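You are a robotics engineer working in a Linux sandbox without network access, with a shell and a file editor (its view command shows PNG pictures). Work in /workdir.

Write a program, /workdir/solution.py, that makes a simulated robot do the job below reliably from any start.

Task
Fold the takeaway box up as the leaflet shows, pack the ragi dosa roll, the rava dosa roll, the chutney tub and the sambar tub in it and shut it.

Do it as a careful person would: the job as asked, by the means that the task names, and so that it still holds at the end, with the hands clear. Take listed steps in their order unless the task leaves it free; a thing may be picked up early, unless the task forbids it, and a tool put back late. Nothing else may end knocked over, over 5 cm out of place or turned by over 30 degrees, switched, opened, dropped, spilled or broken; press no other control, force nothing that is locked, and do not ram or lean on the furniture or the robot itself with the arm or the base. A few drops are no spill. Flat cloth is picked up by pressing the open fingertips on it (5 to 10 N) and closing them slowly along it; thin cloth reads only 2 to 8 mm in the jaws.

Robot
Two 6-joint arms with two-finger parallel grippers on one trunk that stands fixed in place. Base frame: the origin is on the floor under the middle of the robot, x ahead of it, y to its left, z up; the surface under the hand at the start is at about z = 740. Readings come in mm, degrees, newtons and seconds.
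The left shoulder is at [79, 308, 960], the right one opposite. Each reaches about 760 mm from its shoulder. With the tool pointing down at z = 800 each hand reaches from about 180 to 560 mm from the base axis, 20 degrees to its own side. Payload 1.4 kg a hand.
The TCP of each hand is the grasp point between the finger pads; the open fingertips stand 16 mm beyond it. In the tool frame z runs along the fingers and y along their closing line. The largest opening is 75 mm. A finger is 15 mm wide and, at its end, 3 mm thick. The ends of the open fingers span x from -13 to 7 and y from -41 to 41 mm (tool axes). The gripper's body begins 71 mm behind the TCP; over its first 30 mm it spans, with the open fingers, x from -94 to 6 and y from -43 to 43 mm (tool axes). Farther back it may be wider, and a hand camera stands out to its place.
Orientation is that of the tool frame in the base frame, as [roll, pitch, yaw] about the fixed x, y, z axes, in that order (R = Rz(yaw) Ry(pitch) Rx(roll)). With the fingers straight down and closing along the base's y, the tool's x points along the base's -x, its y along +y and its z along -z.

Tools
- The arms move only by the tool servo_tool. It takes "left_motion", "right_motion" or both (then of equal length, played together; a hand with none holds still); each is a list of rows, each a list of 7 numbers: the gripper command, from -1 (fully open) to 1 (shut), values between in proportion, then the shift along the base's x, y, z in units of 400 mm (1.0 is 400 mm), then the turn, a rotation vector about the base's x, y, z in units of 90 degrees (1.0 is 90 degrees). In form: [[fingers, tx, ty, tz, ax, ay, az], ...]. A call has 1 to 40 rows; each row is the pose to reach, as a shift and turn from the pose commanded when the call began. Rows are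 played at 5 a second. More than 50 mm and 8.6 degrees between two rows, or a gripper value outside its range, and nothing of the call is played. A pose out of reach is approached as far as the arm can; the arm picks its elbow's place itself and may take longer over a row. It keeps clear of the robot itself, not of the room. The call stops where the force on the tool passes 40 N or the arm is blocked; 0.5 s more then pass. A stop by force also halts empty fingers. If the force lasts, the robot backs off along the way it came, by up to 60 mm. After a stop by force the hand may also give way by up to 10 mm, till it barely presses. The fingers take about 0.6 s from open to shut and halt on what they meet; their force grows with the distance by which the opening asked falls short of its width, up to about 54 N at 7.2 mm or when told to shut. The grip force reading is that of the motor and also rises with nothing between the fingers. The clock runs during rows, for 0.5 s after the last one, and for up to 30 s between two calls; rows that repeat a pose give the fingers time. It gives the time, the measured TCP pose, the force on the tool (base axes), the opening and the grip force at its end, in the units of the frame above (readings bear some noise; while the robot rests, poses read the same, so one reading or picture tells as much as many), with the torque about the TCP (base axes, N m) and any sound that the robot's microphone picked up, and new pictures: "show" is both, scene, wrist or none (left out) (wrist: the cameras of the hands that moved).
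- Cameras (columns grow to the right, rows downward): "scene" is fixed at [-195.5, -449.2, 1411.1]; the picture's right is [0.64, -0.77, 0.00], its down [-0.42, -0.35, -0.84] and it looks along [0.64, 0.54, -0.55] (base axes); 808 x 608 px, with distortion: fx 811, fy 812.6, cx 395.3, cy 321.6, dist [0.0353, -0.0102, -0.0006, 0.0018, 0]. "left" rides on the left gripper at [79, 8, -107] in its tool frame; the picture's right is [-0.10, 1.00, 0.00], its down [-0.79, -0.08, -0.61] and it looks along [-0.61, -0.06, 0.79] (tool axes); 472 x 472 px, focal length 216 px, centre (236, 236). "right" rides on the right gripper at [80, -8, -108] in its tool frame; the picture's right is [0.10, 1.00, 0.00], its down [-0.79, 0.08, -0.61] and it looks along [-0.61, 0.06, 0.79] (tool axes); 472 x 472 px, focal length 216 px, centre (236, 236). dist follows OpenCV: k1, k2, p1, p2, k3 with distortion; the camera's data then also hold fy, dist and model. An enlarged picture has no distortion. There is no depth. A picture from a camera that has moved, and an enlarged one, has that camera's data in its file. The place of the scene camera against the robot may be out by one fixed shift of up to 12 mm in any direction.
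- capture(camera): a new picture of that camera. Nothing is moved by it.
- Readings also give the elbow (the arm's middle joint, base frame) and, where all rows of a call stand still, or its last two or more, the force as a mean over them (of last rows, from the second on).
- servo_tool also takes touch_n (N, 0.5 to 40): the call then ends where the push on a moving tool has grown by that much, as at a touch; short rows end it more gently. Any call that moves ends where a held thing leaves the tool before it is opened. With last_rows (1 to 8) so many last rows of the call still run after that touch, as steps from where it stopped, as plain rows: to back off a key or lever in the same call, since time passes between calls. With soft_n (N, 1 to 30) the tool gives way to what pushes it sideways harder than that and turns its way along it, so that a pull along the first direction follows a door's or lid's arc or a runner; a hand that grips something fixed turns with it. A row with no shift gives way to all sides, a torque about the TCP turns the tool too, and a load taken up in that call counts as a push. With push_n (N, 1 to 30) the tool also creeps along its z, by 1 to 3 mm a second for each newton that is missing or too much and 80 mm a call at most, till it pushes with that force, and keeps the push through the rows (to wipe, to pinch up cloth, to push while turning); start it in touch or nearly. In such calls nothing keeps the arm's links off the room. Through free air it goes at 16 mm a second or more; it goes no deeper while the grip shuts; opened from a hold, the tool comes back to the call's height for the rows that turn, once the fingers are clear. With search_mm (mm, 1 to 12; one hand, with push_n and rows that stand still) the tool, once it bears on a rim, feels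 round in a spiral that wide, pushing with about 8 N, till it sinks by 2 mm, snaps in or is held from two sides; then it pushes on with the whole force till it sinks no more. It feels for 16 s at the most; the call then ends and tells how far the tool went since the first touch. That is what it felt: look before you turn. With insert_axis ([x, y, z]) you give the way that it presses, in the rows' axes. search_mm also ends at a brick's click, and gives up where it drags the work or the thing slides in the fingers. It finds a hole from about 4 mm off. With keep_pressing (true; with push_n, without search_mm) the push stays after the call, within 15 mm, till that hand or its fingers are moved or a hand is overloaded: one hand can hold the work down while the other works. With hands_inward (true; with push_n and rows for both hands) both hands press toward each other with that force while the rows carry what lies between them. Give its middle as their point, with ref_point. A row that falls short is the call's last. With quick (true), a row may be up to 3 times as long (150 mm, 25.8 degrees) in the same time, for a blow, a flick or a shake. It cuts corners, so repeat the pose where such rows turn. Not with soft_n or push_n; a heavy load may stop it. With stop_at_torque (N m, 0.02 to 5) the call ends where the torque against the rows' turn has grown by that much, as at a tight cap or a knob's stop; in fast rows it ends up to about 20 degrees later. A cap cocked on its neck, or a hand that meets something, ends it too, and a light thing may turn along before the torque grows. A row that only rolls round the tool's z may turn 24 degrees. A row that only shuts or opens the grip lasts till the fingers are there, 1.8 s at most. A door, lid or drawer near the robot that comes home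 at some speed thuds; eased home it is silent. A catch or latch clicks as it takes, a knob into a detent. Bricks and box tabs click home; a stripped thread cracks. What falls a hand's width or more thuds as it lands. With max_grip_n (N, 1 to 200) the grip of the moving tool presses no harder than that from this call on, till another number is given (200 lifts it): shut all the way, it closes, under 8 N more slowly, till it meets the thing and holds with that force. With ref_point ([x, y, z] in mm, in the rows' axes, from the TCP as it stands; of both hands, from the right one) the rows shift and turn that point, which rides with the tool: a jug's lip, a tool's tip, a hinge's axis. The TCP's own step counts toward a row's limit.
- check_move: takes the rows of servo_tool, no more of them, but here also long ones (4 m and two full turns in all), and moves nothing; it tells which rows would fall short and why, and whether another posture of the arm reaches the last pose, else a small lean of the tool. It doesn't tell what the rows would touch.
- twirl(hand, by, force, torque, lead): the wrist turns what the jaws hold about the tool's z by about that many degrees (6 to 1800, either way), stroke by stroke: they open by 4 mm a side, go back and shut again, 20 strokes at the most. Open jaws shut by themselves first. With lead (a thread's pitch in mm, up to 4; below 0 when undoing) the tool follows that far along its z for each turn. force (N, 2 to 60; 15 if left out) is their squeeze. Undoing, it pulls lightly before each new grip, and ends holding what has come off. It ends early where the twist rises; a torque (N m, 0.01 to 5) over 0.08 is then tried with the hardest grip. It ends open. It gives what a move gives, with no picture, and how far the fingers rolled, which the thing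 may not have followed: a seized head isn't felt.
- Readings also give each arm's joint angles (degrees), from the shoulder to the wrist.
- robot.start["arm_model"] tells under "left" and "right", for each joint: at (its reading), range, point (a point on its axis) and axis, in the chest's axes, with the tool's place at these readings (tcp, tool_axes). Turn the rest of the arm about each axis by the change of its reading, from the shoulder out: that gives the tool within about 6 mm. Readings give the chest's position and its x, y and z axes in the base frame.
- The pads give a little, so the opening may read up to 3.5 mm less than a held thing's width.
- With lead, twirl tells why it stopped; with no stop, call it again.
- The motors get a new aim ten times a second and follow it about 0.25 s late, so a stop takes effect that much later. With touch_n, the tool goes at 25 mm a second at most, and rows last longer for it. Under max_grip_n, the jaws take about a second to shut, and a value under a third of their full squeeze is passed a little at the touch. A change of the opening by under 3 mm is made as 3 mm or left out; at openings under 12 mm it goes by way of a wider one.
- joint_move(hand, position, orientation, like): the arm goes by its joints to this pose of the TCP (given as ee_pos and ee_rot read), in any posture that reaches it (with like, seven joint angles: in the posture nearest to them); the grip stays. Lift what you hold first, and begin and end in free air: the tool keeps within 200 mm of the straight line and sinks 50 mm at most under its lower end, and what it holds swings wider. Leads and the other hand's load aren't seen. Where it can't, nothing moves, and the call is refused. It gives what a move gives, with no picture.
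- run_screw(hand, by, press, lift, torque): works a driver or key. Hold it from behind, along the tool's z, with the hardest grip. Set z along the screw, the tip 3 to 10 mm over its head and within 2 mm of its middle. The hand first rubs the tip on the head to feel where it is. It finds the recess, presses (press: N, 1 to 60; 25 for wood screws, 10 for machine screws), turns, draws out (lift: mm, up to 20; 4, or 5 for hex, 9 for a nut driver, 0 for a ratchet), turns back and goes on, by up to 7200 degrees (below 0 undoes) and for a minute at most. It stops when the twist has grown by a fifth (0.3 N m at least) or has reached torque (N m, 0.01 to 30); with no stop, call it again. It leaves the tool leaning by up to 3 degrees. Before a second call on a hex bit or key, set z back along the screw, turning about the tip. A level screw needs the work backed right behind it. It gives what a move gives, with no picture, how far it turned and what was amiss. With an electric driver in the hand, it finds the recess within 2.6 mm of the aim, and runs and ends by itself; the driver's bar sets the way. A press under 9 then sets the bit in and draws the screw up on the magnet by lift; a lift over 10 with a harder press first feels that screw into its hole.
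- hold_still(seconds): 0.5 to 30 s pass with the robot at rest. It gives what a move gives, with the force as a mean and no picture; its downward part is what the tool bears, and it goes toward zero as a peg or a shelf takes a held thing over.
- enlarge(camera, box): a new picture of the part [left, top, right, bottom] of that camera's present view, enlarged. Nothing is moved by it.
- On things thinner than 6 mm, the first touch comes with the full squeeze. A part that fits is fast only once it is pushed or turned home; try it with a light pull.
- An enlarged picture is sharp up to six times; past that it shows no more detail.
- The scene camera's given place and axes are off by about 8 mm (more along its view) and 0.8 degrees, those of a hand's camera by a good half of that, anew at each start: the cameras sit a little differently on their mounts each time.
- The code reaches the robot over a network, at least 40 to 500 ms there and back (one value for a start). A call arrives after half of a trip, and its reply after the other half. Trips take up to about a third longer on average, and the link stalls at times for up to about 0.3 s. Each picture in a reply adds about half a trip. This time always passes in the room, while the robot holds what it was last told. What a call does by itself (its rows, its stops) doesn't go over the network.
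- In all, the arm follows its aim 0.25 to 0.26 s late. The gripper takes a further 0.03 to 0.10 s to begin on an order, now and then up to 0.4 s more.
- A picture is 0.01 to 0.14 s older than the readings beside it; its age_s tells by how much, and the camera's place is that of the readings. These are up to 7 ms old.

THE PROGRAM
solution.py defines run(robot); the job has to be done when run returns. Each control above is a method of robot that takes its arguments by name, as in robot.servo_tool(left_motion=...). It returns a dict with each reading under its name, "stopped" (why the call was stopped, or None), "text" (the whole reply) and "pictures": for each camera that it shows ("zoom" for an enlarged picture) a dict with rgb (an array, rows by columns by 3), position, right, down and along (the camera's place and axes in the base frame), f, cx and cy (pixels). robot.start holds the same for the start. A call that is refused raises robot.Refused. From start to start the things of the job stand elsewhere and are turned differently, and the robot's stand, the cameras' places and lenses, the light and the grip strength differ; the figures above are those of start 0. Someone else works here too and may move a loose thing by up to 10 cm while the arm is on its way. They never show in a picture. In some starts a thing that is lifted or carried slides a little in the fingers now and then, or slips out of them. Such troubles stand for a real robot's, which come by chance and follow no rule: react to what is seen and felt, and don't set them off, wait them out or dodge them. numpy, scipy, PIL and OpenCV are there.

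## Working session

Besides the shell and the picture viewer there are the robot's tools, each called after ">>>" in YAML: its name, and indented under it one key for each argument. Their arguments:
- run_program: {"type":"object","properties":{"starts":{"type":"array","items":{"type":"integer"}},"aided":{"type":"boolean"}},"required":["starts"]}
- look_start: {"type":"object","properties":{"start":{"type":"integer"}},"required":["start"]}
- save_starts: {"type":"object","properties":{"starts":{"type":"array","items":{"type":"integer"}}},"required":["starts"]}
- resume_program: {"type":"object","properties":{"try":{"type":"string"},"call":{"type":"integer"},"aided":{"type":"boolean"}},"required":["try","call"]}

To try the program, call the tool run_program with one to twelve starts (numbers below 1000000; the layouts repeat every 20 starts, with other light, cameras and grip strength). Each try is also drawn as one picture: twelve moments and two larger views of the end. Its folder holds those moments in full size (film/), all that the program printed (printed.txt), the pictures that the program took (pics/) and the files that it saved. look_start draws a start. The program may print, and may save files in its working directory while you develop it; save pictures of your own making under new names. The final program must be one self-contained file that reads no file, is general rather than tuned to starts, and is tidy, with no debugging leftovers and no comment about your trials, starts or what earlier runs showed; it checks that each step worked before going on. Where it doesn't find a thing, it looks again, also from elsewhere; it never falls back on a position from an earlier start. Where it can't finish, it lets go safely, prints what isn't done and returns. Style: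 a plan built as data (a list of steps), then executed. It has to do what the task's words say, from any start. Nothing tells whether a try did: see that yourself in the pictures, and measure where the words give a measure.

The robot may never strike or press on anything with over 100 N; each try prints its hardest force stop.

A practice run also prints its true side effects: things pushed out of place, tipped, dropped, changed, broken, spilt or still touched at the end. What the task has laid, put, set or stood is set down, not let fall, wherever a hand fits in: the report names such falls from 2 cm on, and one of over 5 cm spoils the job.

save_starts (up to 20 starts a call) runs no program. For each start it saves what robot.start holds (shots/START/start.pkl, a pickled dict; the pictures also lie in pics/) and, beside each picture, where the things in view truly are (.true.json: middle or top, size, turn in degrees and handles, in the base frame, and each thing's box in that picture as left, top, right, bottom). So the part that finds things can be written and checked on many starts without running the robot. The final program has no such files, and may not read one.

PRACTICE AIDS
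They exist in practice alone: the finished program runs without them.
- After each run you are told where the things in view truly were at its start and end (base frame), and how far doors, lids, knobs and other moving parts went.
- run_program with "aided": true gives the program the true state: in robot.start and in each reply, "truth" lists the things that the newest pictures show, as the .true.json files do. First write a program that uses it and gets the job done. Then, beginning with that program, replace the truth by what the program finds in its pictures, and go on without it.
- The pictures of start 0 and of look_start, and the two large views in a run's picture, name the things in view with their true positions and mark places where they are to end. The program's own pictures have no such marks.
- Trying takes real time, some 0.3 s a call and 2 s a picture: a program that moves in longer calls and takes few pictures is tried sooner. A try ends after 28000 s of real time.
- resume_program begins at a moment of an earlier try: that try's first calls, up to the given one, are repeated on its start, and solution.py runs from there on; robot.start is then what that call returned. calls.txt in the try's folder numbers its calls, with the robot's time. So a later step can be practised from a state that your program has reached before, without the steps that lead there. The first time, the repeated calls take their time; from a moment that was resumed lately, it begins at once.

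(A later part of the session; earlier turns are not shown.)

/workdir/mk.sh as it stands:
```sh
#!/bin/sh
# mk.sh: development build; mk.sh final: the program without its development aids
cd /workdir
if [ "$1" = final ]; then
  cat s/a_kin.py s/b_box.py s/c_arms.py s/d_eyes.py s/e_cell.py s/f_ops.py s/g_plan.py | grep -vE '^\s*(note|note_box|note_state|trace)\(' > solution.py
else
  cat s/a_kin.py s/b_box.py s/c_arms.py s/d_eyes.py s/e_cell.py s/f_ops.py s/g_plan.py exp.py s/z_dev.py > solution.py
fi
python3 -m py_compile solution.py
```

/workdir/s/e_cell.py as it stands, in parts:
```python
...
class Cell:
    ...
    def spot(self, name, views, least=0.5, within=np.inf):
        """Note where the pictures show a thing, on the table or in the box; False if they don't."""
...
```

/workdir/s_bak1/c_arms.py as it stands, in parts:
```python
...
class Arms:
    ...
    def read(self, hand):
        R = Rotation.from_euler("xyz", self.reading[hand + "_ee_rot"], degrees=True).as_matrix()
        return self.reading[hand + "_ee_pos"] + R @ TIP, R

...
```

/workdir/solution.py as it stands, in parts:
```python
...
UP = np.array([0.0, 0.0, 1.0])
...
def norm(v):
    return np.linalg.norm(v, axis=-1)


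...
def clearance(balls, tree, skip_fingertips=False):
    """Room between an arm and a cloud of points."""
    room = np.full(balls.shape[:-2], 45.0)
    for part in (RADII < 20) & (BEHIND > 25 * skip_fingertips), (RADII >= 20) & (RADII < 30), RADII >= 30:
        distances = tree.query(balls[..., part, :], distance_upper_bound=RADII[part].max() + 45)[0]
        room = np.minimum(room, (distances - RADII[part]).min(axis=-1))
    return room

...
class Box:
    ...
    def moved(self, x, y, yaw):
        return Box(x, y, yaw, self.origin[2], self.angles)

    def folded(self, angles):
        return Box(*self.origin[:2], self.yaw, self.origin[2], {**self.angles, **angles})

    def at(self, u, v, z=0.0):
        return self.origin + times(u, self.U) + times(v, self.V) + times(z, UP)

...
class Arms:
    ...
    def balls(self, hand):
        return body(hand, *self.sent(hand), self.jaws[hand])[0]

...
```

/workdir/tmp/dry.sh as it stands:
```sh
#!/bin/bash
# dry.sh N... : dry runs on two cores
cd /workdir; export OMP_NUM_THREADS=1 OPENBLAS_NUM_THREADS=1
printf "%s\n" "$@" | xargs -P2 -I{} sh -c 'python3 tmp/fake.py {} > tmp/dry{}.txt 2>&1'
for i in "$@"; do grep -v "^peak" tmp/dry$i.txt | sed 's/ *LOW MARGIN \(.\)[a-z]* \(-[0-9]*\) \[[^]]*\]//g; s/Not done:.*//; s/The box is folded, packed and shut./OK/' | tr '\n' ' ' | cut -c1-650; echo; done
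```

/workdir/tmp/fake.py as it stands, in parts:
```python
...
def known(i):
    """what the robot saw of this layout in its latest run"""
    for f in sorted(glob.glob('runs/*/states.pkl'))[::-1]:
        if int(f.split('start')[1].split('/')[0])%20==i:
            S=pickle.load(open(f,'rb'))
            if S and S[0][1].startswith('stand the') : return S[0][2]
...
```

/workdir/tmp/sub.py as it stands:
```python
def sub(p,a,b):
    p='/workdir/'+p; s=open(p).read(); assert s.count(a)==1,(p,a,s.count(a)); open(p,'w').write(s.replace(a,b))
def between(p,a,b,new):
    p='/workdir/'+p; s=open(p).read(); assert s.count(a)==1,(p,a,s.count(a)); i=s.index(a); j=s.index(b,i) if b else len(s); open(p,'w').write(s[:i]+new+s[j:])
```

```bash
cd /workdir; sed -n 260,422p s/e_cell.py; sed -n 1,388p s/d_eyes.py
```

```text
    HOVER = 85

    def __init__(self, cell, box, hand, spots, work, weight, later=(), push=0 * UP, facing=0 * UP):
        """facing: for a stop, the way from it to the box."""
        self.cell, self.hand, self.weight, self.box, self.aside = cell, hand, weight, box, -10 * facing
        tips = np.repeat(box.at(*np.transpose(spots), CARD * (1 - norm(facing))), len(self.AXES), axis=0)
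        R = np.tile(self.AXES, (len(spots), 1, 1))
        tips += times(overhang(R), UP)
        balls = body(hand, tips, R, 0)[0]
        over = np.maximum(balls[..., 2] - cell.level - WALL - CARD, 0)
        girth = np.sqrt(np.maximum(RADII ** 2 - over ** 2, 0))
        back = np.maximum(overhang(R, facing), np.max(((balls - tips[:, None]) @ facing + girth) * (girth > 0), axis=1))
        tips -= times(back, facing)
        cost = np.tile(self.LEANS, len(spots)) * 0.3 + np.repeat(np.arange(len(spots)), len(self.AXES)) + 0.4 * back * norm(facing)
        balls, margin = body(hand, tips, R, 0)
        self.margin = -100.0
        keep = margin > 0
        if not keep.any():
            return
        tips, R, cost, balls, margin = tips[keep], R[keep], cost[keep], balls[keep], margin[keep]
        aimed_tips, aimed_R = pushing(hand, tips, R, -weight * UP - push)
        aimed, aimed_margin = body(hand, aimed_tips, aimed_R, 0)
        tree = cKDTree(np.vstack([cell.clutter()] + [state.points(without=("base",)) for state in (box, *later)]))
        margin = np.minimum(margin + 10, aimed_margin + 15)
        for lift in (45, self.HOVER):
            margin = np.minimum(margin, 3 * body(hand, tips + self.aside + UP * lift, R, 0)[1] + 3)
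        for sweep in (balls, aimed):
            margin[margin > 0] = np.minimum(margin[margin > 0], arm_gap(sweep[margin > 0], work) + 10)
        for lift in (0, 30, 60, self.HOVER):
            margin[margin > 0] = np.minimum(margin[margin > 0], 2 * clearance(balls[margin > 0] + self.aside + UP * lift, tree, True))
        best = np.argmax(np.minimum(margin, 26) - cost - 0.12 * norm(aimed_tips - tips) - 100 * (margin <= 0))
        self.margin, self.tip, self.R = margin[best], tips[best], R[best]

    def against(self, push):
        """The row that holds the box against the other hand's push."""
        return pushing(self.hand, self.tip, self.R, -self.weight * UP - 0.6 * push * [1, 1, 0])

    def down(self, sure=SURE):
        cell, hand = self.cell, self.hand
        cell.travel(hand, self.tip + self.aside + UP * self.HOVER, self.R, 0)
        cell.confirm(hand, sure=sure)
        shift, spin = self.box.change_to(cell.box)
        tip = spin @ self.tip + shift
        cell.arms.go(hand, (tip + self.aside + UP * 40,), (tip + self.aside + UP * 8,), (tip + UP * 8,), step=16)
        cell.arms.go(hand, pushing(hand, tip - UP * 2, self.R, -7 * UP), step=5, rest=1)
        self.tip = cell.arms.pose(hand)[0]
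        cell.arms.go(hand, self.against(0 * UP), step=8)

    def off(self):
        self.cell.park(OTHER[self.hand])
        tip = self.cell.arms.pose(self.hand)[0]
        self.cell.arms.go(self.hand, (tip, self.R), (tip + UP * 8,), (tip + self.aside + UP * 10,), (tip + self.aside + UP * self.HOVER,), step=16)


class Lane:
    """The upright plane across a crease, in which a hand pushes a panel over: x runs inward, z up."""

    def __init__(self, cell, hand, crease, inward, camera):
        self.cell, self.hand, self.crease, self.inward = cell, hand, crease, inward
        self.camera, self.hold = camera, None
        self.drag = 0.0  # the push that it takes to lower the hand through free air

    def point(self, x, z):
        return self.crease + times(x, self.inward) + times(z, UP)

    def pose(self, x, z, lean, width, finger=-1):
        """The hand's pose with its outer (-1) or inner (1) finger at a point."""
        R = aim(mix(-UP, self.inward, lean), self.camera * np.cross(self.inward, UP))
        return self.point(x, z) - times(finger * width / 2, mix(self.inward, UP, lean)), R

    def judge(self, rows, tree):
        """Rate rows of (x, z, lean, opening, push inward, push up)."""
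        x, z, lean, width, push, lift = np.array(rows, float).T
        return judge(self.hand, *self.pose(x, z, lean, width), width, times(push, self.inward) + times(lift, UP), tree)

    def finger(self, finger=-1):
        tip, R = self.cell.arms.pose(self.hand)
        return tip + finger * R[:, 1] * np.sign(R[:, 1] @ self.inward) * self.cell.arms.width(self.hand) / 2

    def where(self, finger=-1):
        offset = self.finger(finger) - self.crease
        return np.array([offset @ self.inward, offset[2]])

    def felt(self, finger=-1):
        force = self.cell.arms.force(self.hand, self.finger(finger))
        return np.array([force @ self.inward, force[2] + self.drag])

    def stroke(self, rows, finger=-1, step=9, rest=0, **options):
        """Go through rows of (x, z, lean, opening, push inward, push up) in one go."""
        forces = [self.inward * row[4] + UP * (row[5] - self.drag) for row in rows]
        paths = {self.hand: [(*pushing(self.hand, *self.pose(*row[:4], finger), force, self.point(*row[:2])), row[3])
                             for row, force in zip(rows, forces)]}
        if self.hold:
            paths[self.hold.hand] = [self.hold.against(force) for force in forces]
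        self.cell.arms.move(paths, step, rest, **options)
        trace(self, finger)

    def put(self, x, z, lean, width, force=(0, 0), **options):
        self.stroke([(x, z, lean, width, *force)], **options)

    def track(self, x, z, lean, width, least, most, finger=-1, rest=0):
        """Go to a point, making up for the force met so far, within bounds."""
        self.put(x, z, lean, width, np.clip(self.felt(finger), least, most), finger=finger, rest=rest)

    def feel_table(self, x, lean, width):
        """Lower the outer finger to the table, and count heights from there."""
        below = overhang(self.pose(x, 0, lean, width)[1]) * (width == 0)
        self.put(x, below + 23, lean, width, step=20)
        readings = []
        for z in below + np.arange(18, -17, -2):
            self.put(x, z, lean, width, rest=1)
            readings.append((self.where()[1] - z, -self.felt()[1]))
            lag, push = readings[-1] - np.median(readings, axis=0)
            if lag > 1.3 and push > 3:
                break
        self.crease = self.crease + UP * (self.where()[1] - below)
        self.drag = np.median(readings, axis=0)[1]


class WallGrip:
    """A hand gripping a standing wall, to shift or tilt the box by it."""

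    def __init__(self, cell, box, hands, walls, motion, work=None):
        """motion: the turns and shifts, as (R, t), that the box is to go through."""
        self.cell, self.margin, best = cell, -100.0, -1e9
        turns, shifts = map(np.array, zip(*motion))
        for wall, along in walls:
            _, crease, away, _ = PANELS[wall]
            flat = np.add(crease, np.multiply(away, 28)) + along * np.abs(away[::-1])
            tip = box.on(wall, flat) if wall != "front wall" else box.at(along, -EAR_V, 27)
            line = box.U * away[1] - box.V * away[0]
            tree = cell.tree(box, without=(wall, "wall top", "inner wall") if wall == "front wall" else (wall,))
            for hand, camera, lean in itertools.product(hands, (1, -1), (0, 15, -15, 30, -30)):
                R = aim(mix(-UP, line, lean), camera * line)
                before, margin = body(hand, tip - np.outer((0, 30, 65), R[:, 2]), R * np.ones((3, 1, 1)), 44)
                balls, on_way = body(hand, turns @ tip + shifts, turns @ R, 10)
                after = body(hand, turns[-1] @ (tip - 60 * R[:, 2]) + shifts[-1], turns[-1] @ R, 30)[1]
                margin = min(margin.min(), on_way.min(), after)
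                if margin < 0:
                    continue
                others = body(OTHER[hand], *PARKED[OTHER[hand]], OPEN)[0] if work is None else work
                margin = min(margin + 5, arm_gap(balls, others).min() + 10, 2 * clearance(before, tree).min() + 10)
                score = min(margin, 30) - 0.25 * abs(lean) - 0.02 * abs(along)
                if score > best:
                    best, self.margin, self.hand, self.tip, self.R, self.box = score, margin, hand, tip, R, box
                    self.thickness = 9 if wall == "front wall" else CARD

    def take(self):
        cell, hand = self.cell, self.hand
        cell.travel(hand, self.tip - 65 * self.R[:, 2], self.R, 44)
        cell.confirm(hand)
        shift, spin = self.box.change_to(cell.box)
        self.tip, self.R = spin @ self.tip + shift, spin @ self.R
        cell.arms.go(hand, (self.tip - 50 * self.R[:, 2], self.R), (self.tip,), step=25)
        cell.arms.go(hand, (None, None, 0), rest=3)
        if not 0.8 < cell.arms.width(hand) < self.thickness + 4:
            raise Trouble("the wall is not in the jaws")

    def let_go(self):
        tip, R = self.cell.arms.sent(self.hand)
        self.cell.arms.go(self.hand, (tip, R, 32), rest=2)
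        self.cell.arms.go(self.hand, (tip - 65 * R[:, 2],), step=25)



# ------------------------------------------------------------------ seeing

TABLE = 740.0
CAMERA = np.array([79.5, 0, -123.5])  # from the fingertips, in the tool's axes
FINGERTIPS = np.array([[5.5, -39, -2.5], [5.5, 39, -2.5]])  # where that camera sees the open fingers end
HAND_ERROR = np.array([0.7, 0.7, 0.7, 3, 3, 3])  # turn and shift that the joints' zeros leave unexplained
CARD_COLOUR = np.array([0.145, 0.255, np.log(180)])
ZERO_ERROR = np.radians([0.7, 0.8, 1, 2.5, 2.5, 4])
COLOURS = {"table": (0.6, 0.1, 0.25, 0.22), "green": (-0.5, 0.8, 0.35, 0.5), "orange": (0.56, 0.95, 0.22, 0.58),
           "golden": (0.31, 0.62, 0.17, 0.22), "brown": (0.235, 0.235, 0.065, 0.09), "steel": (0.05, 0.11, 0.09, 0.1)}


def ramp(value, low, high):
    return np.clip((value - low) / (high - low), 0, 1)


def edge_table():
    """Points along the panels' edges, and the half planes that bound each panel."""
    points, fences = [], np.zeros((len(NAMES), 6, 3))
    for index, (parent, crease, away, outline) in enumerate(PANELS.values()):
        outline = np.array(outline, float)
        for k, (a, b) in enumerate(zip(outline, np.roll(outline, -1, axis=0))):
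            out = unit((b - a)[::-1] * [1, -1])
            out *= np.sign(out @ (a - outline.mean(axis=0)))
            fences[index, k] = *out, out @ a
            if parent is None or abs((a - crease) @ away) + abs((b - crease) @ away) > 1:
                count = int(norm(b - a) / 8)
                points += [(index, *(a + (b - a) * (i + 0.5) / count), *unit(b - a)) for i in range(count)]
    points = np.array(points)
    return points[:, 0].astype(int), points[:, 1:3], points[:, 3:], fences


EDGE_PANEL, EDGE_POINT, EDGE_WAY, FENCES = edge_table()
CORNERS = np.array([(outline + outline[-1:] * 2)[:6] for _, _, _, outline in PANELS.values()])
HANGS_ON = np.eye(len(NAMES), dtype=bool)
for child, parent in enumerate(PARENTS):
    HANGS_ON[child] |= HANGS_ON[parent]


def sample(image, pixels):
    pixels = np.asarray(pixels, np.float32) - 0.5
    return cv2.remap(image, pixels.reshape(len(pixels), -1, 2), None, cv2.INTER_LINEAR).reshape(pixels.shape[:-1])


def colours(picture):
    """For each pixel, as logarithms: red over green, green over blue, and brightness."""
    rgb = picture["rgb"].astype(np.float32)
    if picture.get("dist") is not None:
        lens = np.array([[picture["f"], 0, picture["cx"]], [0, picture.get("fy", picture["f"]), picture["cy"]], [0, 0, 1]])
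        rgb = cv2.undistort(rgb, lens, np.array(picture["dist"], float))
    light = np.log(cv2.GaussianBlur(rgb, (0, 0), 0.8) + 4)
    return np.dstack([light[..., :2] - light[..., 1:], light.max(axis=-1)])


def tint_of(pictures):
    """A camera's colour cast: first guessed from the grey gripper, then told by the card."""
    pixels = np.array([colours(picture) for picture in pictures])
    card = np.median(pixels[:, 330:460, 190:290], axis=(0, 1, 2)) + CARD_COLOUR
    pixels = pixels[:, :240:2, ::2]
    for _ in range(4):
        near = pixels[(norm((pixels - card)[..., :2]) < 0.08) & (pixels[..., 2] > np.log(100))]
        card = np.median(near, axis=0) if len(near) > 500 else np.r_[card[:2], CARD_COLOUR[2]]
    return card - CARD_COLOUR


class View:
    """A picture from a hand's camera, sorted by colour, with the place from which it was taken."""

    def __init__(self, picture, hand, q, other_arm, tint, mount):
        self.f, self.centre = picture["f"], np.array([picture["cx"], picture["cy"]], float)
        tip, R = forward(hand, q, true=False)[:2]
        self.hand, self.q, self.mount, self.error = hand, q, mount, np.zeros(6)
        self.offset, self.facing = (picture["position"] - tip) @ R, [picture[k] for k in ("right", "down", "along")] @ R
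        self.shift(0)

        red, yellow, bright = np.moveaxis(colours(picture) - tint, -1, 0).astype(np.float32, order="C")
        shade = ramp(bright, np.log(150), np.log(100))
        self.red, self.yellow = red, yellow
        self.card = ramp(yellow - 0.09 * shade, 0.15, 0.22) * ramp(red - 0.3 * yellow, 0.42, 0.2) * ramp(red, -0.08, 0.06)
        boxed = cv2.morphologyEx(self.card + self.like("green") + self.like("orange"), cv2.MORPH_CLOSE, np.ones((27, 27)))
        self.verdict = self.card - (1 - self.card) * np.maximum(boxed < 0.5, self.like("table"))
        self.slopes = [cv2.Sobel(bright, -1, dx, 1 - dx) / 8 for dx in (1, 0)]

        self.dark = (np.hypot(red, yellow - 0.03) < 0.19) & (bright < np.log(105))
        self.hidden = cv2.morphologyEx(self.dark.astype(np.uint8), cv2.MORPH_OPEN, np.ones((3, 3)))
        self.hide(other_arm, RADII + 6)

    def hide(self, centres, radii):
        """Leave out what these balls cover."""
        for pixel, depth, radius in zip(*self.project(centres), np.resize(radii, len(centres))):
            if depth > radius:
                cv2.circle(self.hidden, pixel.astype(int).tolist(), int(radius * self.f / depth), 1, -1)
        self.clear = 1 - cv2.dilate(self.hidden, np.ones((7, 7))).astype(np.float32)
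        self.votes = cv2.resize(self.verdict * (1 - self.hidden), None, fx=0.25, fy=0.25, interpolation=cv2.INTER_AREA)

    def shift(self, change):
        """Correct the hand's pose: a turn about its fingertips (degrees) and a shift."""
        self.error = self.error + change
        tip, R, self.joint_points, self.joint_axes = forward(self.hand, self.q)
        self.tip, self.R = tip + self.error[3:], Rotation.from_rotvec(self.error[:3], degrees=True).as_matrix() @ R
        self.eye, self.axes = self.tip + self.R @ (self.offset + self.mount), self.facing @ self.R.T

    def like(self, colour):
        red, yellow, red_spread, yellow_spread = COLOURS[colour]
        return ramp(np.hypot((self.red - red) / red_spread, (self.yellow - yellow) / yellow_spread), 1.3, 0.7)

    def project(self, points):
        seen = (points - self.eye) @ self.axes.T
        return self.centre + self.f * seen[..., :2] / np.maximum(seen[..., 2:], 1), seen[..., 2]

    def rays(self, pixels):
        return (pixels - self.centre) / self.f @ self.axes[:2] + self.axes[2]

    def mount_error(self):
        """How far the camera sits from its given place, told by where the open fingertips show."""
        lines, sums = [], []
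        for fingertip in self.tip + FINGERTIPS @ self.R.T:
            left, top = self.project(fingertip)[0].astype(int) - 26
            rows, columns = np.nonzero(self.hidden[top:top + 52, left:left + 52])
            if not len(rows) or rows.min() < 2:
                return np.full(3, np.nan)
            top += rows.min() - 2
            rows, columns = np.nonzero(self.dark[top:top + 20, left:left + 52])
            end = [left + columns[rows <= rows.min() + 1].mean() + 0.5, top + rows.min()]
            ray = unit(self.rays(np.array(end)))
            lines.append(np.eye(3) - np.outer(ray, ray))
            sums.append(lines[-1] @ (fingertip - self.eye))
        return self.mount + np.linalg.solve(sum(lines), sum(sums)) @ self.R

    def cast(self, shifts, axes, pixels):
        """Which panel each pixel shows (-1 for none), and at what depth."""
        eye = np.einsum("pk,pkj->pj", self.eye - shifts, axes)[:, None]
        rays = self.rays(pixels) @ axes
        depth = -eye[..., 2] / (rays[..., 2] + 1e-9)
        flat = eye[..., :2] + times(depth, rays[..., :2])
        inside = (flat @ np.swapaxes(FENCES[..., :2], 1, 2) <= FENCES[:, None, :, 2] + 1).all(axis=-1)
        depth = np.where(inside & (depth > 0), depth, 1e6)
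        return np.where(depth.min(axis=0) < 1e6, depth.argmin(axis=0), -1), depth.min(axis=0)

    def edges(self, shifts, axes):
        """The box's edges that should show: panel, point, pixel, direction across, and whether it is an outline."""
        points = shifts[EDGE_PANEL] + np.einsum("nij,nj->ni", axes[EDGE_PANEL, :, :2], EDGE_POINT)
        pixels, depth = self.project(points)
        keep = (depth > 30) & (np.abs(pixels - self.centre) < self.centre - 4).all(axis=1)
        keep &= sample(self.clear, pixels) > 0.5
        panel, points, pixels, depth = EDGE_PANEL[keep], points[keep], pixels[keep], depth[keep]
        ways = np.einsum("nij,nj->ni", axes[panel, :, :2], EDGE_WAY[keep])
        across = unit((self.project(points + ways)[0] - pixels + 1e-9)[:, ::-1] * [1, -1])
        shown, reach = self.cast(shifts, axes, np.concatenate([pixels, pixels + 3 * across, pixels - 3 * across]))
        _, ahead, behind = shown.reshape(3, -1)
        outline = (ahead < 0) != (behind < 0)
        tilt = np.abs(dot(axes[ahead, :, 2], axes[behind, :, 2]))
        step = np.maximum(*(np.abs(dot(points - shifts[beside], axes[beside, :, 2])) for beside in (ahead, behind)))
        keep = (reach[:len(depth)] > depth - 4) & (outline | (tilt < cos(30)) | (step > 5))
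        across *= np.where(behind < 0, -1, 1)[:, None]
        faces = axes[panel, :, 2] * CARD / 2
        points = points + times(outline * np.sign(dot(self.project(points + faces)[0] - pixels, across)), faces)
        return panel[keep], points[keep], self.project(points[keep])[0], across[keep], outline[keep]

    def contrast(self, pixels, across, outline, reach):
        """How much each edge shows at each whole offset within reach."""
        if not len(pixels):
            return np.zeros((0, 2 * reach + 1))
        line = pixels[:, None] + np.arange(-reach - 3, reach + 4)[:, None] * across[:, None]
        slope = np.abs(sum(sample(image, line) * across[:, k:k + 1] for k, image in enumerate(self.slopes)))
        crease = np.tanh(cv2.filter2D(slope, -1, np.array([[1, 2, 3, 2, 1]]) / 9) / 0.05)
        card = sample(self.card, line)
        rim = cv2.filter2D(card, -1, np.array([[1, 2, 3, 0, -3, -2, -1]]) / 6)
        inner = crease * cv2.filter2D(card, -1, np.ones((1, 7)) / 7)
        return (np.where(outline[:, None], rim, inner) * sample(self.clear, line))[:, 3:-3]

    def support(self, shifts, axes):
        """How well each of the box's edges shows just where it should, and which of them are outlines."""
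        _, _, pixels, across, outline = self.edges(shifts, axes)
        return (self.contrast(pixels, across, outline, 2) * [0.8, 1, 1, 1, 0.8]).max(axis=1), outline

    def cover(self, shifts, axes):
        """The votes within the box's silhouette: 1 for card, -1 for something else, 0 where the robot is."""
        mask = np.zeros(self.votes.shape, np.uint8)
        pixels, depth = self.project(shifts[:, None] + CORNERS @ np.swapaxes(axes[..., :2], 1, 2))
        for outline in (pixels.clip(-8000, 8000) * 4 - 8).astype(np.int32)[depth.min(axis=1) > 5]:
            cv2.fillConvexPoly(mask, outline, 1, shift=4)
        return self.votes[mask > 0]


def refine(box, views, reaches, slack, drift=40.0, learn=False):
    """Move the box, its creases and the cameras till the model's edges lie on those in the pictures.

    slack: how far each crease may be off; drift: how far the box may be; learn: find the joints' zeros too.
    """
    start = np.r_[box.origin[:2], box.yaw, [box.angles[name] for name in NAMES]]
    spreads = np.r_[drift, drift, drift / 2.5, [slack.get(name, 0.7) for name in NAMES],
                    np.tile(ZERO_ERROR, 2), np.tile(HAND_ERROR, len(views))]
    now, zeros = start.copy(), len(start)
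    for reach in reaches:
        shifts, axes = box.frames()
        hinges, lines = shifts + np.einsum("pij,pj->pi", axes, CREASES), np.einsum("pij,pj->pi", axes, CREASE_LINES)
        lines[0] = 0
        normal = np.diag(spreads ** -2)
        pull = -np.concatenate([now - start, *ZEROS.values()] + [view.error for view in views]) / spreads ** 2
        for k, view in enumerate(views):
            panel, points, pixels, across, outline = view.edges(shifts, axes)
            contrast = view.contrast(pixels, across, outline, reach)
            offsets = np.arange(-reach, reach + 1)
            peak = np.argmax(contrast * (1 - 0.5 * np.abs(offsets) / reach), axis=1)
            near = np.maximum(contrast - 0.5 * contrast.max(axis=1, initial=0)[:, None], 0)
            near *= np.abs(offsets - offsets[peak, None]) <= 2
            miss = near @ offsets / (near.sum(axis=1) + 1e-6)
            weight = ramp(contrast[np.arange(len(peak)), peak], 0.25, 0.7) * np.where(outline, 1, 0.4 * (reach < 9))
            weight /= (1 + (3 * miss / reach) ** 2) * (2 + reach / 3) ** 2
            sideways = across @ view.axes[:2] - times(dot(across, pixels - view.centre) / view.f, view.axes[2])
            gain = times(view.f / view.project(points)[1], sideways)

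            def swing(pivots, directions):
                return dot(np.cross(points[:, None] - pivots, gain[:, None]), directions)

            J = np.zeros((len(panel), len(spreads)))
            J[:, :3] = np.c_[gain[:, :2], np.radians(swing(box.origin, UP))]
            J[:, 3:zeros] = np.radians(swing(hinges, lines)) * HANGS_ON[panel]
            J[:, zeros + 6 * HANDS.index(view.hand):][:, :6] = -swing(view.joint_points, view.joint_axes) * learn
            J[:, zeros + 12 + 6 * k:][:, :6] = -np.c_[np.radians(swing(view.tip, np.eye(3))), gain]
            normal += J.T @ times(weight, J)
            pull += J.T @ (weight * miss)
        change = np.linalg.solve(normal, pull)
        now += change[:zeros]
        parts = change[zeros:].reshape(-1, 6)
        for hand, part in zip(HANDS, parts):
            ZEROS[hand] += part * learn
        for view, part in zip(views, parts[2:]):
            view.shift(part)
        box = Box(*now[:3], box.origin[2], dict(zip(NAMES, now[3:])))
    return box


def calibrate(box, views):
    """Fit the box and the joints' zeros, afresh, to pictures from many postures."""
    for zeros in ZEROS.values():
        zeros[:] = 0
    for view in views:
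        view.shift(-view.error)
    return refine(box, views, (24, 16, 16, 12, 12, 8, 8, 5, 4, 3, 3), {}, learn=True)


def overlap(box, views):
    return sum(view.cover(*box.frames()).sum() for view in views)


def likeness(box, views):
    return overlap(box, views) + sum(3 * np.sum(view.support(*box.frames())[0] - 0.35) for view in views)


def fits(box, view):
    """How well a picture bears the box out, from 0 to 1; a picture that shows none of it says nothing against it."""
    votes, (support, outline) = view.cover(*box.frames()), view.support(*box.frames())
    return min((votes.sum() + 40) / (np.abs(votes).sum() + 40), (support[outline].sum() + 8) / (outline.sum() + 8))


def slide(box, views):
    """Shift and turn the box, in ever smaller steps, till it covers the most card."""
    for step in np.repeat((48, 24, 12, 6), 3):
        moves = np.array(list(itertools.product((0, -step, step), repeat=3))) * [1, 1, 0.25]
        box = max((box.moved(*box.place + move) for move in moves), key=lambda box: overlap(box, views))
    return box


FRONT_CREASES = {"front wall": range(0, 91, 10), "wall top": (0, 30, 55, 75, 90), "inner wall": (0, 30, 50, 70, 90)}
BACK_CREASES = {"back wall": range(0, 91, 6), "lid": range(-10, 96, 5)}
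LID_CREASES = [{"back wall": range(30, 93, 5), "lid": range(20, 97, 4)}] + [
    {name: range(10, 111, 5)} for name in ("left lid wing", "right lid wing", "lid flap")]
ALL_CREASES = [BACK_CREASES, FRONT_CREASES] + [
    {name: range(-80, 161, 5)} for name in NAMES[1:] if name not in {**BACK_CREASES, **FRONT_CREASES}]


def scan(box, views, loose):
    """Try the loose creases at all their angles. loose: groups of {crease: angles} that are tried together."""
    for group in loose:
        options = [box] + [box.folded(dict(zip(group, angles))) for angles in itertools.product(*group.values())]
        options[1:] = sorted(options[1:], key=lambda box: -overlap(box, views))[:60]
        box = options[np.argmax([likeness(option, views) + 6 * (option is box) for option in options])]
    return box


def find_again(guesses, views, loose):
    """The box as the pictures show it, from guesses of its place and its creases, the likeliest first."""
    slack = {**dict.fromkeys(NAMES, 2.0), **{name: 10.0 for group in loose for name in group}}
    found = []
    for guess, sliding in [(guesses[0], False)] + [(guess, True) for guess in guesses]:
        for view in views:
            view.shift(-view.error)
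        box = scan(slide(guess, views) if sliding else guess, views, loose)
        box = scan(refine(slide(box, views) if sliding else box, views, (14, 10, 7, 5), slack), views, loose)
        box = refine(box, views, (8, 5, 4, 3), slack)
        found.append((likeness(box, views), box))
        if all(fits(box, view) > 0.8 for view in views):
            break
    return refine(max(found, key=lambda pair: pair[0])[1], views, (4, 3, 3), slack)


# The table as seen from above.
GRAIN = 4.0
FARTHEST = 760.0  # nothing of the job is sought beyond the arms' reach
GRID = np.stack(np.meshgrid(np.arange(60, 960, GRAIN), np.arange(-760, 760, GRAIN), indexing="ij"), axis=-1)


def from_above(views, layer, height):
    """A colour layer of the pictures, laid on a level plane; near pictures count most."""
    points, total, weight = np.dstack([GRID, np.full(GRID.shape[:2], height)]), 0, 1e-3
    for view in views:
        pixels, depth = view.project(points)
        share = sample(view.clear, pixels) * (depth > 0) * (300 / norm(points - view.eye)) ** 4
        total, weight = total + share * sample(layer(view).astype(np.float32), pixels), weight + share
    return (total / weight).astype(np.float32)


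def stencil(reach, shape):
    """A function of a thing's own (u, v), drawn at the grid's grain."""
    line = GRAIN * np.arange(-(reach // GRAIN), reach // GRAIN + 1)
    return shape(*np.meshgrid(line, line, indexing="ij")).astype(np.float32)


def match(pairs, yaws, taken=()):
    """The (x, y, yaw), away from places that are taken, at which all these stencils lie best on their maps, and how well."""
    best, allowed = (-np.inf, None), np.all([GRID[..., 0] < FARTHEST] + [norm(GRID - place) > 27 for place in taken], axis=0)
    for yaw in yaws:
        score = allowed
        for layer, shape in pairs:
            shape = cv2.warpAffine(shape, cv2.getRotationMatrix2D((len(shape) // 2,) * 2, float(yaw), 1), shape.shape)
            score = score * cv2.filter2D(layer, -1, shape, borderType=cv2.BORDER_CONSTANT).clip(0) ** (1 / len(pairs))
        if score.max() > best[0]:
            row, column = np.unravel_index(np.argmax(score), score.shape)
            near = np.s_[max(row - 2, 0):row + 3, max(column - 2, 0):column + 3]
            peak = np.maximum(score[near] - score.max() + 0.1 * abs(score.max()), 1e-9)
            best = (score.max(), np.r_[np.tensordot(peak, GRID[near]) / peak.sum(), yaw])
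    return best[1], best[0]


def inside_less_round(inside, round_):
    return inside / inside.sum() - round_ / round_.sum()


def blank_shape(u, v):
    beyond = np.stack([u, v], axis=-1) @ FENCES[:, None, :, :2].swapaxes(2, 3) - FENCES[:, None, None, :, 2]
    beyond = beyond.max(axis=-1).min(axis=0)
    return inside_less_round(beyond < 3, (beyond >= 3) & (beyond < 30))


def lid_shape(u, v):
    return inside_less_round(np.abs(np.hypot(u, v) - 21) < 6, np.abs(np.hypot(u, v) - 36) < 5)


def band_shape(u, v):
    return inside_less_round((np.abs(u) < 15) & (np.abs(v) < 15), np.abs(np.hypot(u, v) - 30) < 6)


def roll_shape(u, v):
    beyond = np.maximum(np.abs(u) - 16, np.abs(v) - 70)
    return inside_less_round((beyond < -1) & (np.abs(v) > 22), np.abs(beyond - 8) < 5)


def platter_shape(u, v):
    beyond = np.maximum(np.abs(u) - 62, np.abs(v) - 92)
    return inside_less_round(beyond < 0, np.abs(beyond - 12) < 9)


ROLL, TUB, PLATTER = (32, 140, 25), (56, 56, 28), (125, 185, 8)
# name: size, height at which it shows, and its marks, each as weights of colours and a shape
LOOKS = {
    "ragi dosa roll": (ROLL, 21, [({"green": 1}, band_shape), ({"brown": 1}, roll_shape)]),
    "rava dosa roll": (ROLL, 21, [({"green": 1}, band_shape), ({"golden": 1}, roll_shape)]),
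    "chutney tub": (TUB, 28, [({"green": 1}, lid_shape)]),
    "sambar tub": (TUB, 28, [({"orange": 1.3}, lid_shape)]),
    "platter": (PLATTER, 6, [({"table": -0.7, "steel": 0.6}, platter_shape)]),
}


class Thing:
    """A roll, a tub or the platter: where it lies; a roll's length is square to its yaw."""

    def __init__(self, name, x, y, yaw, bottom):
        self.size, self.yaw, self.foot = np.array(LOOKS[name][0], float), yaw, np.array([x, y, bottom])
        local = np.array(list(itertools.product(*(np.linspace(-s / 2, s / 2, int(s / 12) + 2) for s in self.size))))
        if "tub" in name:
            local[:, :2] *= np.minimum(1, self.size[0] / 2 / (norm(local[:, :2]) + 1e-6))[:, None]
        self.points = self.foot + UP * self.size[2] / 2 + local @ turn(UP, yaw).T
```

```bash
cd /workdir; rm -rf s_bak13; cp -r s s_bak13; cp solution.py final_v1.py; tmp/dry.sh 5 17; python3 - <<'E'
import ast,re
src=open('/workdir/solution.py').read(); t=ast.parse(src)
names=[n.id for n in ast.walk(t) if isinstance(n,ast.Name) and isinstance(n.ctx,ast.Load)]+[n.attr for n in ast.walk(t) if isinstance(n,ast.Attribute) and isinstance(n.ctx,ast.Load)]
for n in ast.walk(t):
    if isinstance(n,(ast.FunctionDef,ast.ClassDef)) and n.name not in names and not n.name.startswith('__'): print('unused def',n.name)
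    if isinstance(n,ast.Name) and isinstance(n.ctx,ast.Store) and n.id not in names and n.id!='_': print('unused',n.id,n.lineno)
    if isinstance(n,ast.Attribute) and isinstance(n.ctx,ast.Store) and n.attr not in names: print('unused attr',n.attr,n.lineno)
for f in ast.walk(t):
    if isinstance(f,ast.FunctionDef):
        loads={n.id for n in ast.walk(f) if isinstance(n,ast.Name) and isinstance(n.ctx,ast.Load)}
        for n in ast.walk(f):
            if isinstance(n,ast.Name) and isinstance(n.ctx,ast.Store) and n.id not in loads and n.id!='_': print('local unused',f.name,n.id,n.lineno)
print(max(map(len,src.split('\n'))), sum(len(l)>130 for l in src.split('\n')))
E
```

```text
== 5 Traceback (most recent call last):   File "/workdir/tmp/fake.py", line 61, in <module>     G['_run'](f)     ~^^^^^^^^ KeyError: '_run' 

== 17 Traceback (most recent call last):   File "/workdir/tmp/fake.py", line 61, in <module>     G['_run'](f)     ~^^^^^^^^ KeyError: '_run' 

147 5
```

```bash
cd /workdir; ./mk.sh; tmp/dry.sh 5 17; ./mk.sh final; awk 'length>130 {print FILENAME": "FNR": "$0}' solution.py; cmp solution.py final_v1.py
```

```text
== 5 rs 32 | ls 15 ->350,60,170 |lbe 33 ->390,40,180 | lfe 31 | rfe 30 | rfe 30 | rbe 20 | rbe 24 | fw 32 | fw 32 | fw 32 | fw 32 | fw 32 | fw 32 | fw 32 | fw 32 | bw 26 ->390,100,180 | llw 14 ->365,0,280 | rlw 14 ->365,40,260 | lf 18 |rdr 25 | rdr 26 | ct 47 | st 25 | l 20 ->365,0,268 | l 18 | OK    calls 745 cpu 46 

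== 17 ls 28 ->390,-40,20 | ls 32 | rs 15 ->350,-60,10 |rfe 32 | rbe 34 | lfe 19 | lfe 31 | lbe 16 ->390,-60,0 | lbe 25 | fw 30 | fw 30 | fw 30 | fw 30 | fw 30 | fw 30 | fw 30 | fw 30 | bw 20 | llw 17 ->365,0,-80 | rlw 18 ->365,40,-100 | lf 18 | rdr 25 | rdr 28 | ct 44 | st 30 | l 20 ->365,0,-88 | l 18 | OK    calls 741 cpu 46 

solution.py: 992:         place, score = spot(name, views, [known[other].foot[:2] for other in known if other != name and "platter" not in (name, other)])
solution.py: 1129:         cost = np.tile(self.LEANS, len(spots)) * 0.3 + np.repeat(np.arange(len(spots)), len(self.AXES)) + 0.4 * back * norm(facing)
solution.py: 1145:             margin[margin > 0] = np.minimum(margin[margin > 0], 2 * clearance(balls[margin > 0] + self.aside + UP * lift, tree, True))
solution.py: 1167:         self.cell.arms.go(self.hand, (tip, self.R), (tip + UP * 8,), (tip + self.aside + UP * 10,), (tip + self.aside + UP * self.HOVER,), step=16)
solution.py: 2023:         return rising, [inside] + [inside.moved(*(box.origin - k * self.SLIDE * box.V)[:2], box.yaw).folded({"back wall": a, "lid": b})
```

```bash
cd /workdir; python3 - <<'E'
import sys; sys.path.insert(0,'tmp')
from sub import sub
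p='s/e_cell.py'
sub(p,'''        place, score = spot(name, views, [known[other].foot[:2] for other in known if other != name and "platter" not in (name, other)])
''','''        taken = [known[other].foot[:2] for other in known if other != name and "platter" not in (name, other)]
        place, score = spot(name, views, taken)
''')
sub(p,'''        cost = np.tile(self.LEANS, len(spots)) * 0.3 + np.repeat(np.arange(len(spots)), len(self.AXES)) + 0.4 * back * norm(facing)
''','''        cost = np.tile(self.LEANS, len(spots)) * 0.3 + np.repeat(np.arange(len(spots)), len(self.AXES))
        cost += 0.4 * back * norm(facing)
''')
sub(p,'''            margin[margin > 0] = np.minimum(margin[margin > 0], 2 * clearance(balls[margin > 0] + self.aside + UP * lift, tree, True))
''','''            room = clearance(balls[margin > 0] + self.aside + UP * lift, tree, True)
            margin[margin > 0] = np.minimum(margin[margin > 0], 2 * room)
''')
sub(p,'''(tip + UP * 8,), (tip + self.aside + UP * 10,), (tip + self.aside + UP * self.HOVER,), step=16)
''','''(tip + UP * 8,), (tip + self.aside + UP * 10,),
                          (tip + self.aside + UP * self.HOVER,), step=16)
''')
sub('s/f_ops.py','''        return rising, [inside] + [inside.moved(*(box.origin - k * self.SLIDE * box.V)[:2], box.yaw).folded({"back wall": a, "lid": b})
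                                   for k, (a, b) in zip(np.linspace(0, 1, len(self.SINKING)), self.SINKING)]
''','''        places = box.at(0, np.linspace(0, -self.SLIDE, len(self.SINKING)))
        return rising, [inside] + [inside.moved(x, y, box.yaw).folded({"back wall": a, "lid": b})
                                   for (x, y, _), (a, b) in zip(places, self.SINKING)]
''')
E
./mk.sh; tmp/dry.sh 5 17; ./mk.sh final; cp solution.py final_v1.py; rm -rf s_bak13; cp -r s s_bak13
```

```text
== 5 rs 32 | ls 15 ->350,60,170 |lbe 33 ->390,40,180 | lfe 31 | rfe 30 | rfe 30 | rbe 20 | rbe 24 | fw 32 | fw 32 | fw 32 | fw 32 | fw 32 | fw 32 | fw 32 | fw 32 | bw 26 ->390,100,180 | llw 14 ->365,0,280 | rlw 14 ->365,40,260 | lf 18 |rdr 25 | rdr 26 | ct 47 | st 25 | l 20 ->365,0,268 | l 18 | OK    calls 745 cpu 49 

== 17 ls 28 ->390,-40,20 | ls 32 | rs 15 ->350,-60,10 |rfe 32 | rbe 34 | lfe 19 | lfe 31 | lbe 16 ->390,-60,0 | lbe 25 | fw 30 | fw 30 | fw 30 | fw 30 | fw 30 | fw 30 | fw 30 | fw 30 | bw 20 | llw 17 ->365,0,-80 | rlw 18 ->365,40,-100 | lf 18 | rdr 25 | rdr 28 | ct 44 | st 30 | l 20 ->365,0,-88 | l 18 | OK    calls 741 cpu 47 
```

>>> run_program:
  starts: [200,201,202,203,204,205,206,207,208,209,210,211]

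```text
start 200: the program ran to its end; ended at 1912 s after 850 calls; force stops 1, the hardest at 44 N; side effects: none; picture: runs/109_start200/film.png
truly, at the start (base frame, mm): takeaway box middle [418.0, 252.0, 741.0], turned 158.0 degrees; ragi dosa roll middle [458.0, -244.0, 756.0], turned 6.0 degrees; takeaway box inside top [417.0, 251.0, 743.0], turned 158.0 degrees; rava dosa roll middle [518.0, -239.0, 756.0], turned 3.0 degrees; chutney tub middle [290.0, 536.0, 754.0], turned 5.0 degrees; sambar tub middle [439.0, 529.0, 754.0], turned 143.0 degrees; takeaway box right side middle [308.0, 296.0, 741.0], turned to 0.0 degrees (shut 90.0, open 0.0); takeaway box right front ear middle [353.0, 410.0, 741.0], turned to -0.0 degrees (shut 90.0, open 0.0); takeaway box front wall middle [463.0, 367.0, 741.0], turned to -0.0 degrees (shut 90.0, open 0.0); takeaway box wall top middle [474.0, 395.0, 741.0], turned to -0.0 degrees (shut 90.0, open 0.0); takeaway box right back ear middle [263.0, 181.0, 741.0], turned to 0.0 degrees (shut 90.0, open 0.0); takeaway box inner wall middle [485.0, 422.0, 741.0], turned to -0.0 degrees (shut 90.0, open 0.0); steel dosa platter middle [488.0, -242.0, 744.0], turned 4.0 degrees; takeaway box back wall middle [373.0, 138.0, 741.0], turned to -0.0 degrees (shut 90.0, open 0.0); takeaway box left side middle [528.0, 209.0, 741.0], turned to 0.0 degrees (shut 90.0, open 0.0); takeaway box left front ear middle [573.0, 323.0, 741.0], turned to -0.0 degrees (shut 90.0, open 0.0)
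truly, at the end (base frame, mm): takeaway box middle [356.0, -2.0, 741.0], turned -88.0 degrees; steel dosa platter middle [488.0, -242.0, 744.0], turned 4.0 degrees; takeaway box right side middle [358.0, -94.0, 768.0], turned to 89.9 degrees (shut 90.0, open 0.0); takeaway box right lid wing middle [361.0, -90.0, 771.0], turned to 88.1 degrees (shut 90.0, open 0.0); takeaway box left side middle [353.0, 89.0, 768.0], turned to 90.5 degrees (shut 90.0, open 0.0); takeaway box left lid wing middle [356.0, 85.0, 771.0], turned to 88.1 degrees (shut 90.0, open 0.0); takeaway box wall top middle [262.0, -5.0, 795.0], turned to 86.9 degrees (shut 90.0, open 0.0); takeaway box lid middle [361.0, -2.0, 792.0], turned to 92.2 degrees (shut 90.0, open 0.0); takeaway box lid flap middle [270.0, -5.0, 768.0], turned to 87.9 degrees (shut 90.0, open 0.0); takeaway box inner wall middle [266.0, -5.0, 769.0], turned to 92.3 degrees (shut 90.0, open 0.0); takeaway box front wall middle [259.0, -5.0, 768.0], turned to 89.5 degrees (shut 90.0, open 0.0); leaflet middle [689.0, 220.0, 873.0], turned -101.0 degrees; takeaway box back wall middle [453.0, 1.0, 768.0], turned to 89.1 degrees (shut 90.0, open 0.0)
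truly, parts that move: takeaway box right side turns from 90 (shut) to 0 (open) degrees: 0 at the start, 0 to 161.2 on the way, 89.9 at the end; takeaway box right front ear turns from 90 (shut) to 0 (open) degrees: -0 at the start, -71.6 to 162 on the way, 89.6 at the end; takeaway box front wall turns from 90 (shut) to 0 (open) degrees: -0 at the start, -0 to 90.5 on the way, 89.5 at the end; takeaway box wall top turns from 90 (shut) to 0 (open) degrees: -0 at the start, -0 to 97.7 on the way, 86.9 at the end; takeaway box right back ear turns from 90 (shut) to 0 (open) degrees: 0 at the start, -78.5 to 161.1 on the way, 89.6 at the end; takeaway box inner wall turns from 90 (shut) to 0 (open) degrees: -0 at the start, -0 to 109.3 on the way, 92.3 at the end; takeaway box back wall turns from 90 (shut) to 0 (open) degrees: -0 at the start, -0.3 to 90.5 on the way, 89.1 at the end; takeaway box left side turns from 90 (shut) to 0 (open) degrees: 0 at the start, 0 to 161.1 on the way, 90.5 at the end
right side: stopped in row 1 (left hand): the force on the tool passed its limit at 44 N (the readings are from after the stop); the commanded pose is now the measured one
The box is folded, packed and shut.

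start 201: the program ran to its end; ended at 1267 s after 682 calls; force stops 0; side effects: none; picture: runs/109_start201/film.png
truly, at the start (base frame, mm): takeaway box middle [394.0, -75.0, 741.0], turned 168.0 degrees; ragi dosa roll middle [465.0, -486.0, 756.0], turned -59.0 degrees; takeaway box inside top [394.0, -77.0, 743.0], turned 168.0 degrees; rava dosa roll middle [494.0, -539.0, 756.0], turned -62.0 degrees; chutney tub middle [604.0, 433.0, 754.0], turned -16.0 degrees; sambar tub middle [348.0, 245.0, 754.0], turned -173.0 degrees; takeaway box right back ear middle [253.0, -171.0, 741.0], turned to 0.0 degrees (shut 90.0, open 0.0); takeaway box right front ear middle [304.0, 69.0, 741.0], turned to -0.0 degrees (shut 90.0, open 0.0); takeaway box back wall middle [369.0, -196.0, 741.0], turned to -0.0 degrees (shut 90.0, open 0.0); takeaway box right side middle [278.0, -51.0, 741.0], turned to 0.0 degrees (shut 90.0, open 0.0); takeaway box right lid wing middle [238.0, -292.0, 741.0], turned to 0.0 degrees (shut 90.0, open 0.0); takeaway box lid middle [344.0, -311.0, 741.0], turned to 0.0 degrees (shut 90.0, open 0.0); takeaway box front wall middle [419.0, 46.0, 741.0], turned to -0.0 degrees (shut 90.0, open 0.0); takeaway box wall top middle [425.0, 75.0, 741.0], turned to -0.0 degrees (shut 90.0, open 0.0); takeaway box inner wall middle [431.0, 104.0, 741.0], turned to -0.0 degrees (shut 90.0, open 0.0); takeaway box left back ear middle [484.0, -219.0, 741.0], turned to 0.0 degrees (shut 90.0, open 0.0)
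truly, at the end (base frame, mm): takeaway box middle [372.0, 6.0, 741.0], turned -93.0 degrees; steel dosa platter middle [480.0, -512.0, 744.0], turned -61.0 degrees; takeaway box right side middle [367.0, -86.0, 768.0], turned to 89.9 degrees (shut 90.0, open 0.0); takeaway box left side middle [377.0, 97.0, 768.0], turned to 90.3 degrees (shut 90.0, open 0.0); takeaway box right lid wing middle [370.0, -82.0, 771.0], turned to 88.1 degrees (shut 90.0, open 0.0); takeaway box left lid wing middle [380.0, 93.0, 771.0], turned to 88.1 degrees (shut 90.0, open 0.0); takeaway box wall top middle [278.0, 11.0, 795.0], turned to 89.2 degrees (shut 90.0, open 0.0); takeaway box front wall middle [275.0, 11.0, 768.0], turned to 89.5 degrees (shut 90.0, open 0.0); takeaway box lid flap middle [286.0, 10.0, 768.0], turned to 87.2 degrees (shut 90.0, open 0.0); takeaway box lid middle [378.0, 5.0, 792.0], turned to 92.8 degrees (shut 90.0, open 0.0)
truly, parts that move: takeaway box right back ear turns from 90 (shut) to 0 (open) degrees: 0 at the start, -77.8 to 163.2 on the way, 89.5 at the end; takeaway box right front ear turns from 90 (shut) to 0 (open) degrees: -0 at the start, -74.4 to 162.2 on the way, 89.6 at the end; takeaway box back wall turns from 90 (shut) to 0 (open) degrees: -0 at the start, -0.3 to 90.5 on the way, 88.6 at the end; takeaway box right side turns from 90 (shut) to 0 (open) degrees: 0 at the start, 0 to 161 on the way, 89.9 at the end; takeaway box right lid wing turns from 90 (shut) to 0 (open) degrees: 0 at the start, -0.4 to 139.7 on the way, 88.1 at the end; takeaway box lid turns from 90 (shut) to 0 (open) degrees: 0 at the start, -1.6 to 92.8 on the way, 92.8 at the end; takeaway box front wall turns from 90 (shut) to 0 (open) degrees: -0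 at the start, -0 to 90.5 on the way, 89.5 at the end; takeaway box wall top turns from 90 (shut) to 0 (open) degrees: -0 at the start, -0 to 97.7 on the way, 89.2 at the end
right side: the finger slipped off the wall's edge
The box is folded, packed and shut.

start 202: the program ran to its end; ended at 1329 s after 712 calls; force stops 1, the hardest at 40 N; side effects: none; picture: runs/109_start202/film.png
truly, at the start (base frame, mm): takeaway box middle [365.0, -91.0, 741.0], turned 154.0 degrees; ragi dosa roll middle [380.0, -554.0, 756.0], turned 34.0 degrees; takeaway box inside top [364.0, -93.0, 743.0], turned 154.0 degrees; rava dosa roll middle [431.0, -522.0, 756.0], turned 31.0 degrees; chutney tub middle [482.0, 344.0, 754.0], turned -144.0 degrees; sambar tub middle [394.0, 253.0, 754.0], turned -94.0 degrees; takeaway box right front ear middle [311.0, 70.0, 741.0], turned to -0.0 degrees (shut 90.0, open 0.0); takeaway box front wall middle [418.0, 20.0, 741.0], turned to -0.0 degrees (shut 90.0, open 0.0); takeaway box wall top middle [431.0, 47.0, 741.0], turned to -0.0 degrees (shut 90.0, open 0.0); takeaway box right side middle [258.0, -40.0, 741.0], turned to 0.0 degrees (shut 90.0, open 0.0); takeaway box lid middle [261.0, -309.0, 741.0], turned to 0.0 degrees (shut 90.0, open 0.0); takeaway box back wall middle [312.0, -202.0, 741.0], turned to -0.0 degrees (shut 90.0, open 0.0); takeaway box inner wall middle [444.0, 73.0, 741.0], turned to -0.0 degrees (shut 90.0, open 0.0); takeaway box left lid wing middle [357.0, -359.0, 741.0], turned to 0.0 degrees (shut 90.0, open 0.0); takeaway box left back ear middle [419.0, -253.0, 741.0], turned to 0.0 degrees (shut 90.0, open 0.0); takeaway box right lid wing middle [162.0,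 -265.0, 741.0], turned to 0.0 degrees (shut 90.0, open 0.0)
truly, at the end (base frame, mm): takeaway box middle [350.0, 15.0, 741.0], turned -90.0 degrees; steel dosa platter middle [406.0, -538.0, 744.0], turned 32.0 degrees; takeaway box left side middle [350.0, 107.0, 768.0], turned to 89.4 degrees (shut 90.0, open 0.0); takeaway box left lid wing middle [352.0, 103.0, 771.0], turned to 88.0 degrees (shut 90.0, open 0.0); takeaway box right side middle [350.0, -77.0, 768.0], turned to 89.4 degrees (shut 90.0, open 0.0); takeaway box right lid wing middle [352.0, -72.0, 771.0], turned to 88.0 degrees (shut 90.0, open 0.0); takeaway box wall top middle [257.0, 15.0, 795.0], turned to 89.0 degrees (shut 90.0, open 0.0); takeaway box lid middle [355.0, 15.0, 792.0], turned to 91.2 degrees (shut 90.0, open 0.0); takeaway box lid flap middle [264.0, 15.0, 768.0], turned to 89.0 degrees (shut 90.0, open 0.0); takeaway box inner wall middle [260.0, 15.0, 769.0], turned to 90.2 degrees (shut 90.0, open 0.0); takeaway box front wall middle [253.0, 15.0, 768.0], turned to 89.5 degrees (shut 90.0, open 0.0)
truly, parts that move: takeaway box right front ear turns from 90 (shut) to 0 (open) degrees: -0 at the start, -76.1 to 162.1 on the way, 89.6 at the end; takeaway box front wall turns from 90 (shut) to 0 (open) degrees: -0 at the start, -0 to 90.5 on the way, 89.5 at the end; takeaway box wall top turns from 90 (shut) to 0 (open) degrees: -0 at the start, -0 to 97.5 on the way, 89 at the end; takeaway box right side turns from 90 (shut) to 0 (open) degrees: 0 at the start, 0 to 161.3 on the way, 89.4 at the end; takeaway box lid turns from 90 (shut) to 0 (open) degrees: 0 at the start, -1.6 to 91.2 on the way, 91.2 at the end; takeaway box back wall turns from 90 (shut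) to 0 (open) degrees: -0 at the start, -2.9 to 90.5 on the way, 90.1 at the end; takeaway box inner wall turns from 90 (shut) to 0 (open) degrees: -0 at the start, -0 to 111.9 on the way, 90.2 at the end; takeaway box left lid wing turns from 90 (shut) to 0 (open) degrees: 0 at the start, 0 to 147.2 on the way, 88 at the end
right side: stopped in row 7 (right hand): the force on the tool passed its limit at 40 N (the readings are from after the stop); the commanded pose is now the measured one
The box is folded, packed and shut.

start 203: the program ran to its end; ended at 1782 s after 727 calls; force stops 0; side effects: none; picture: runs/109_start203/film.png
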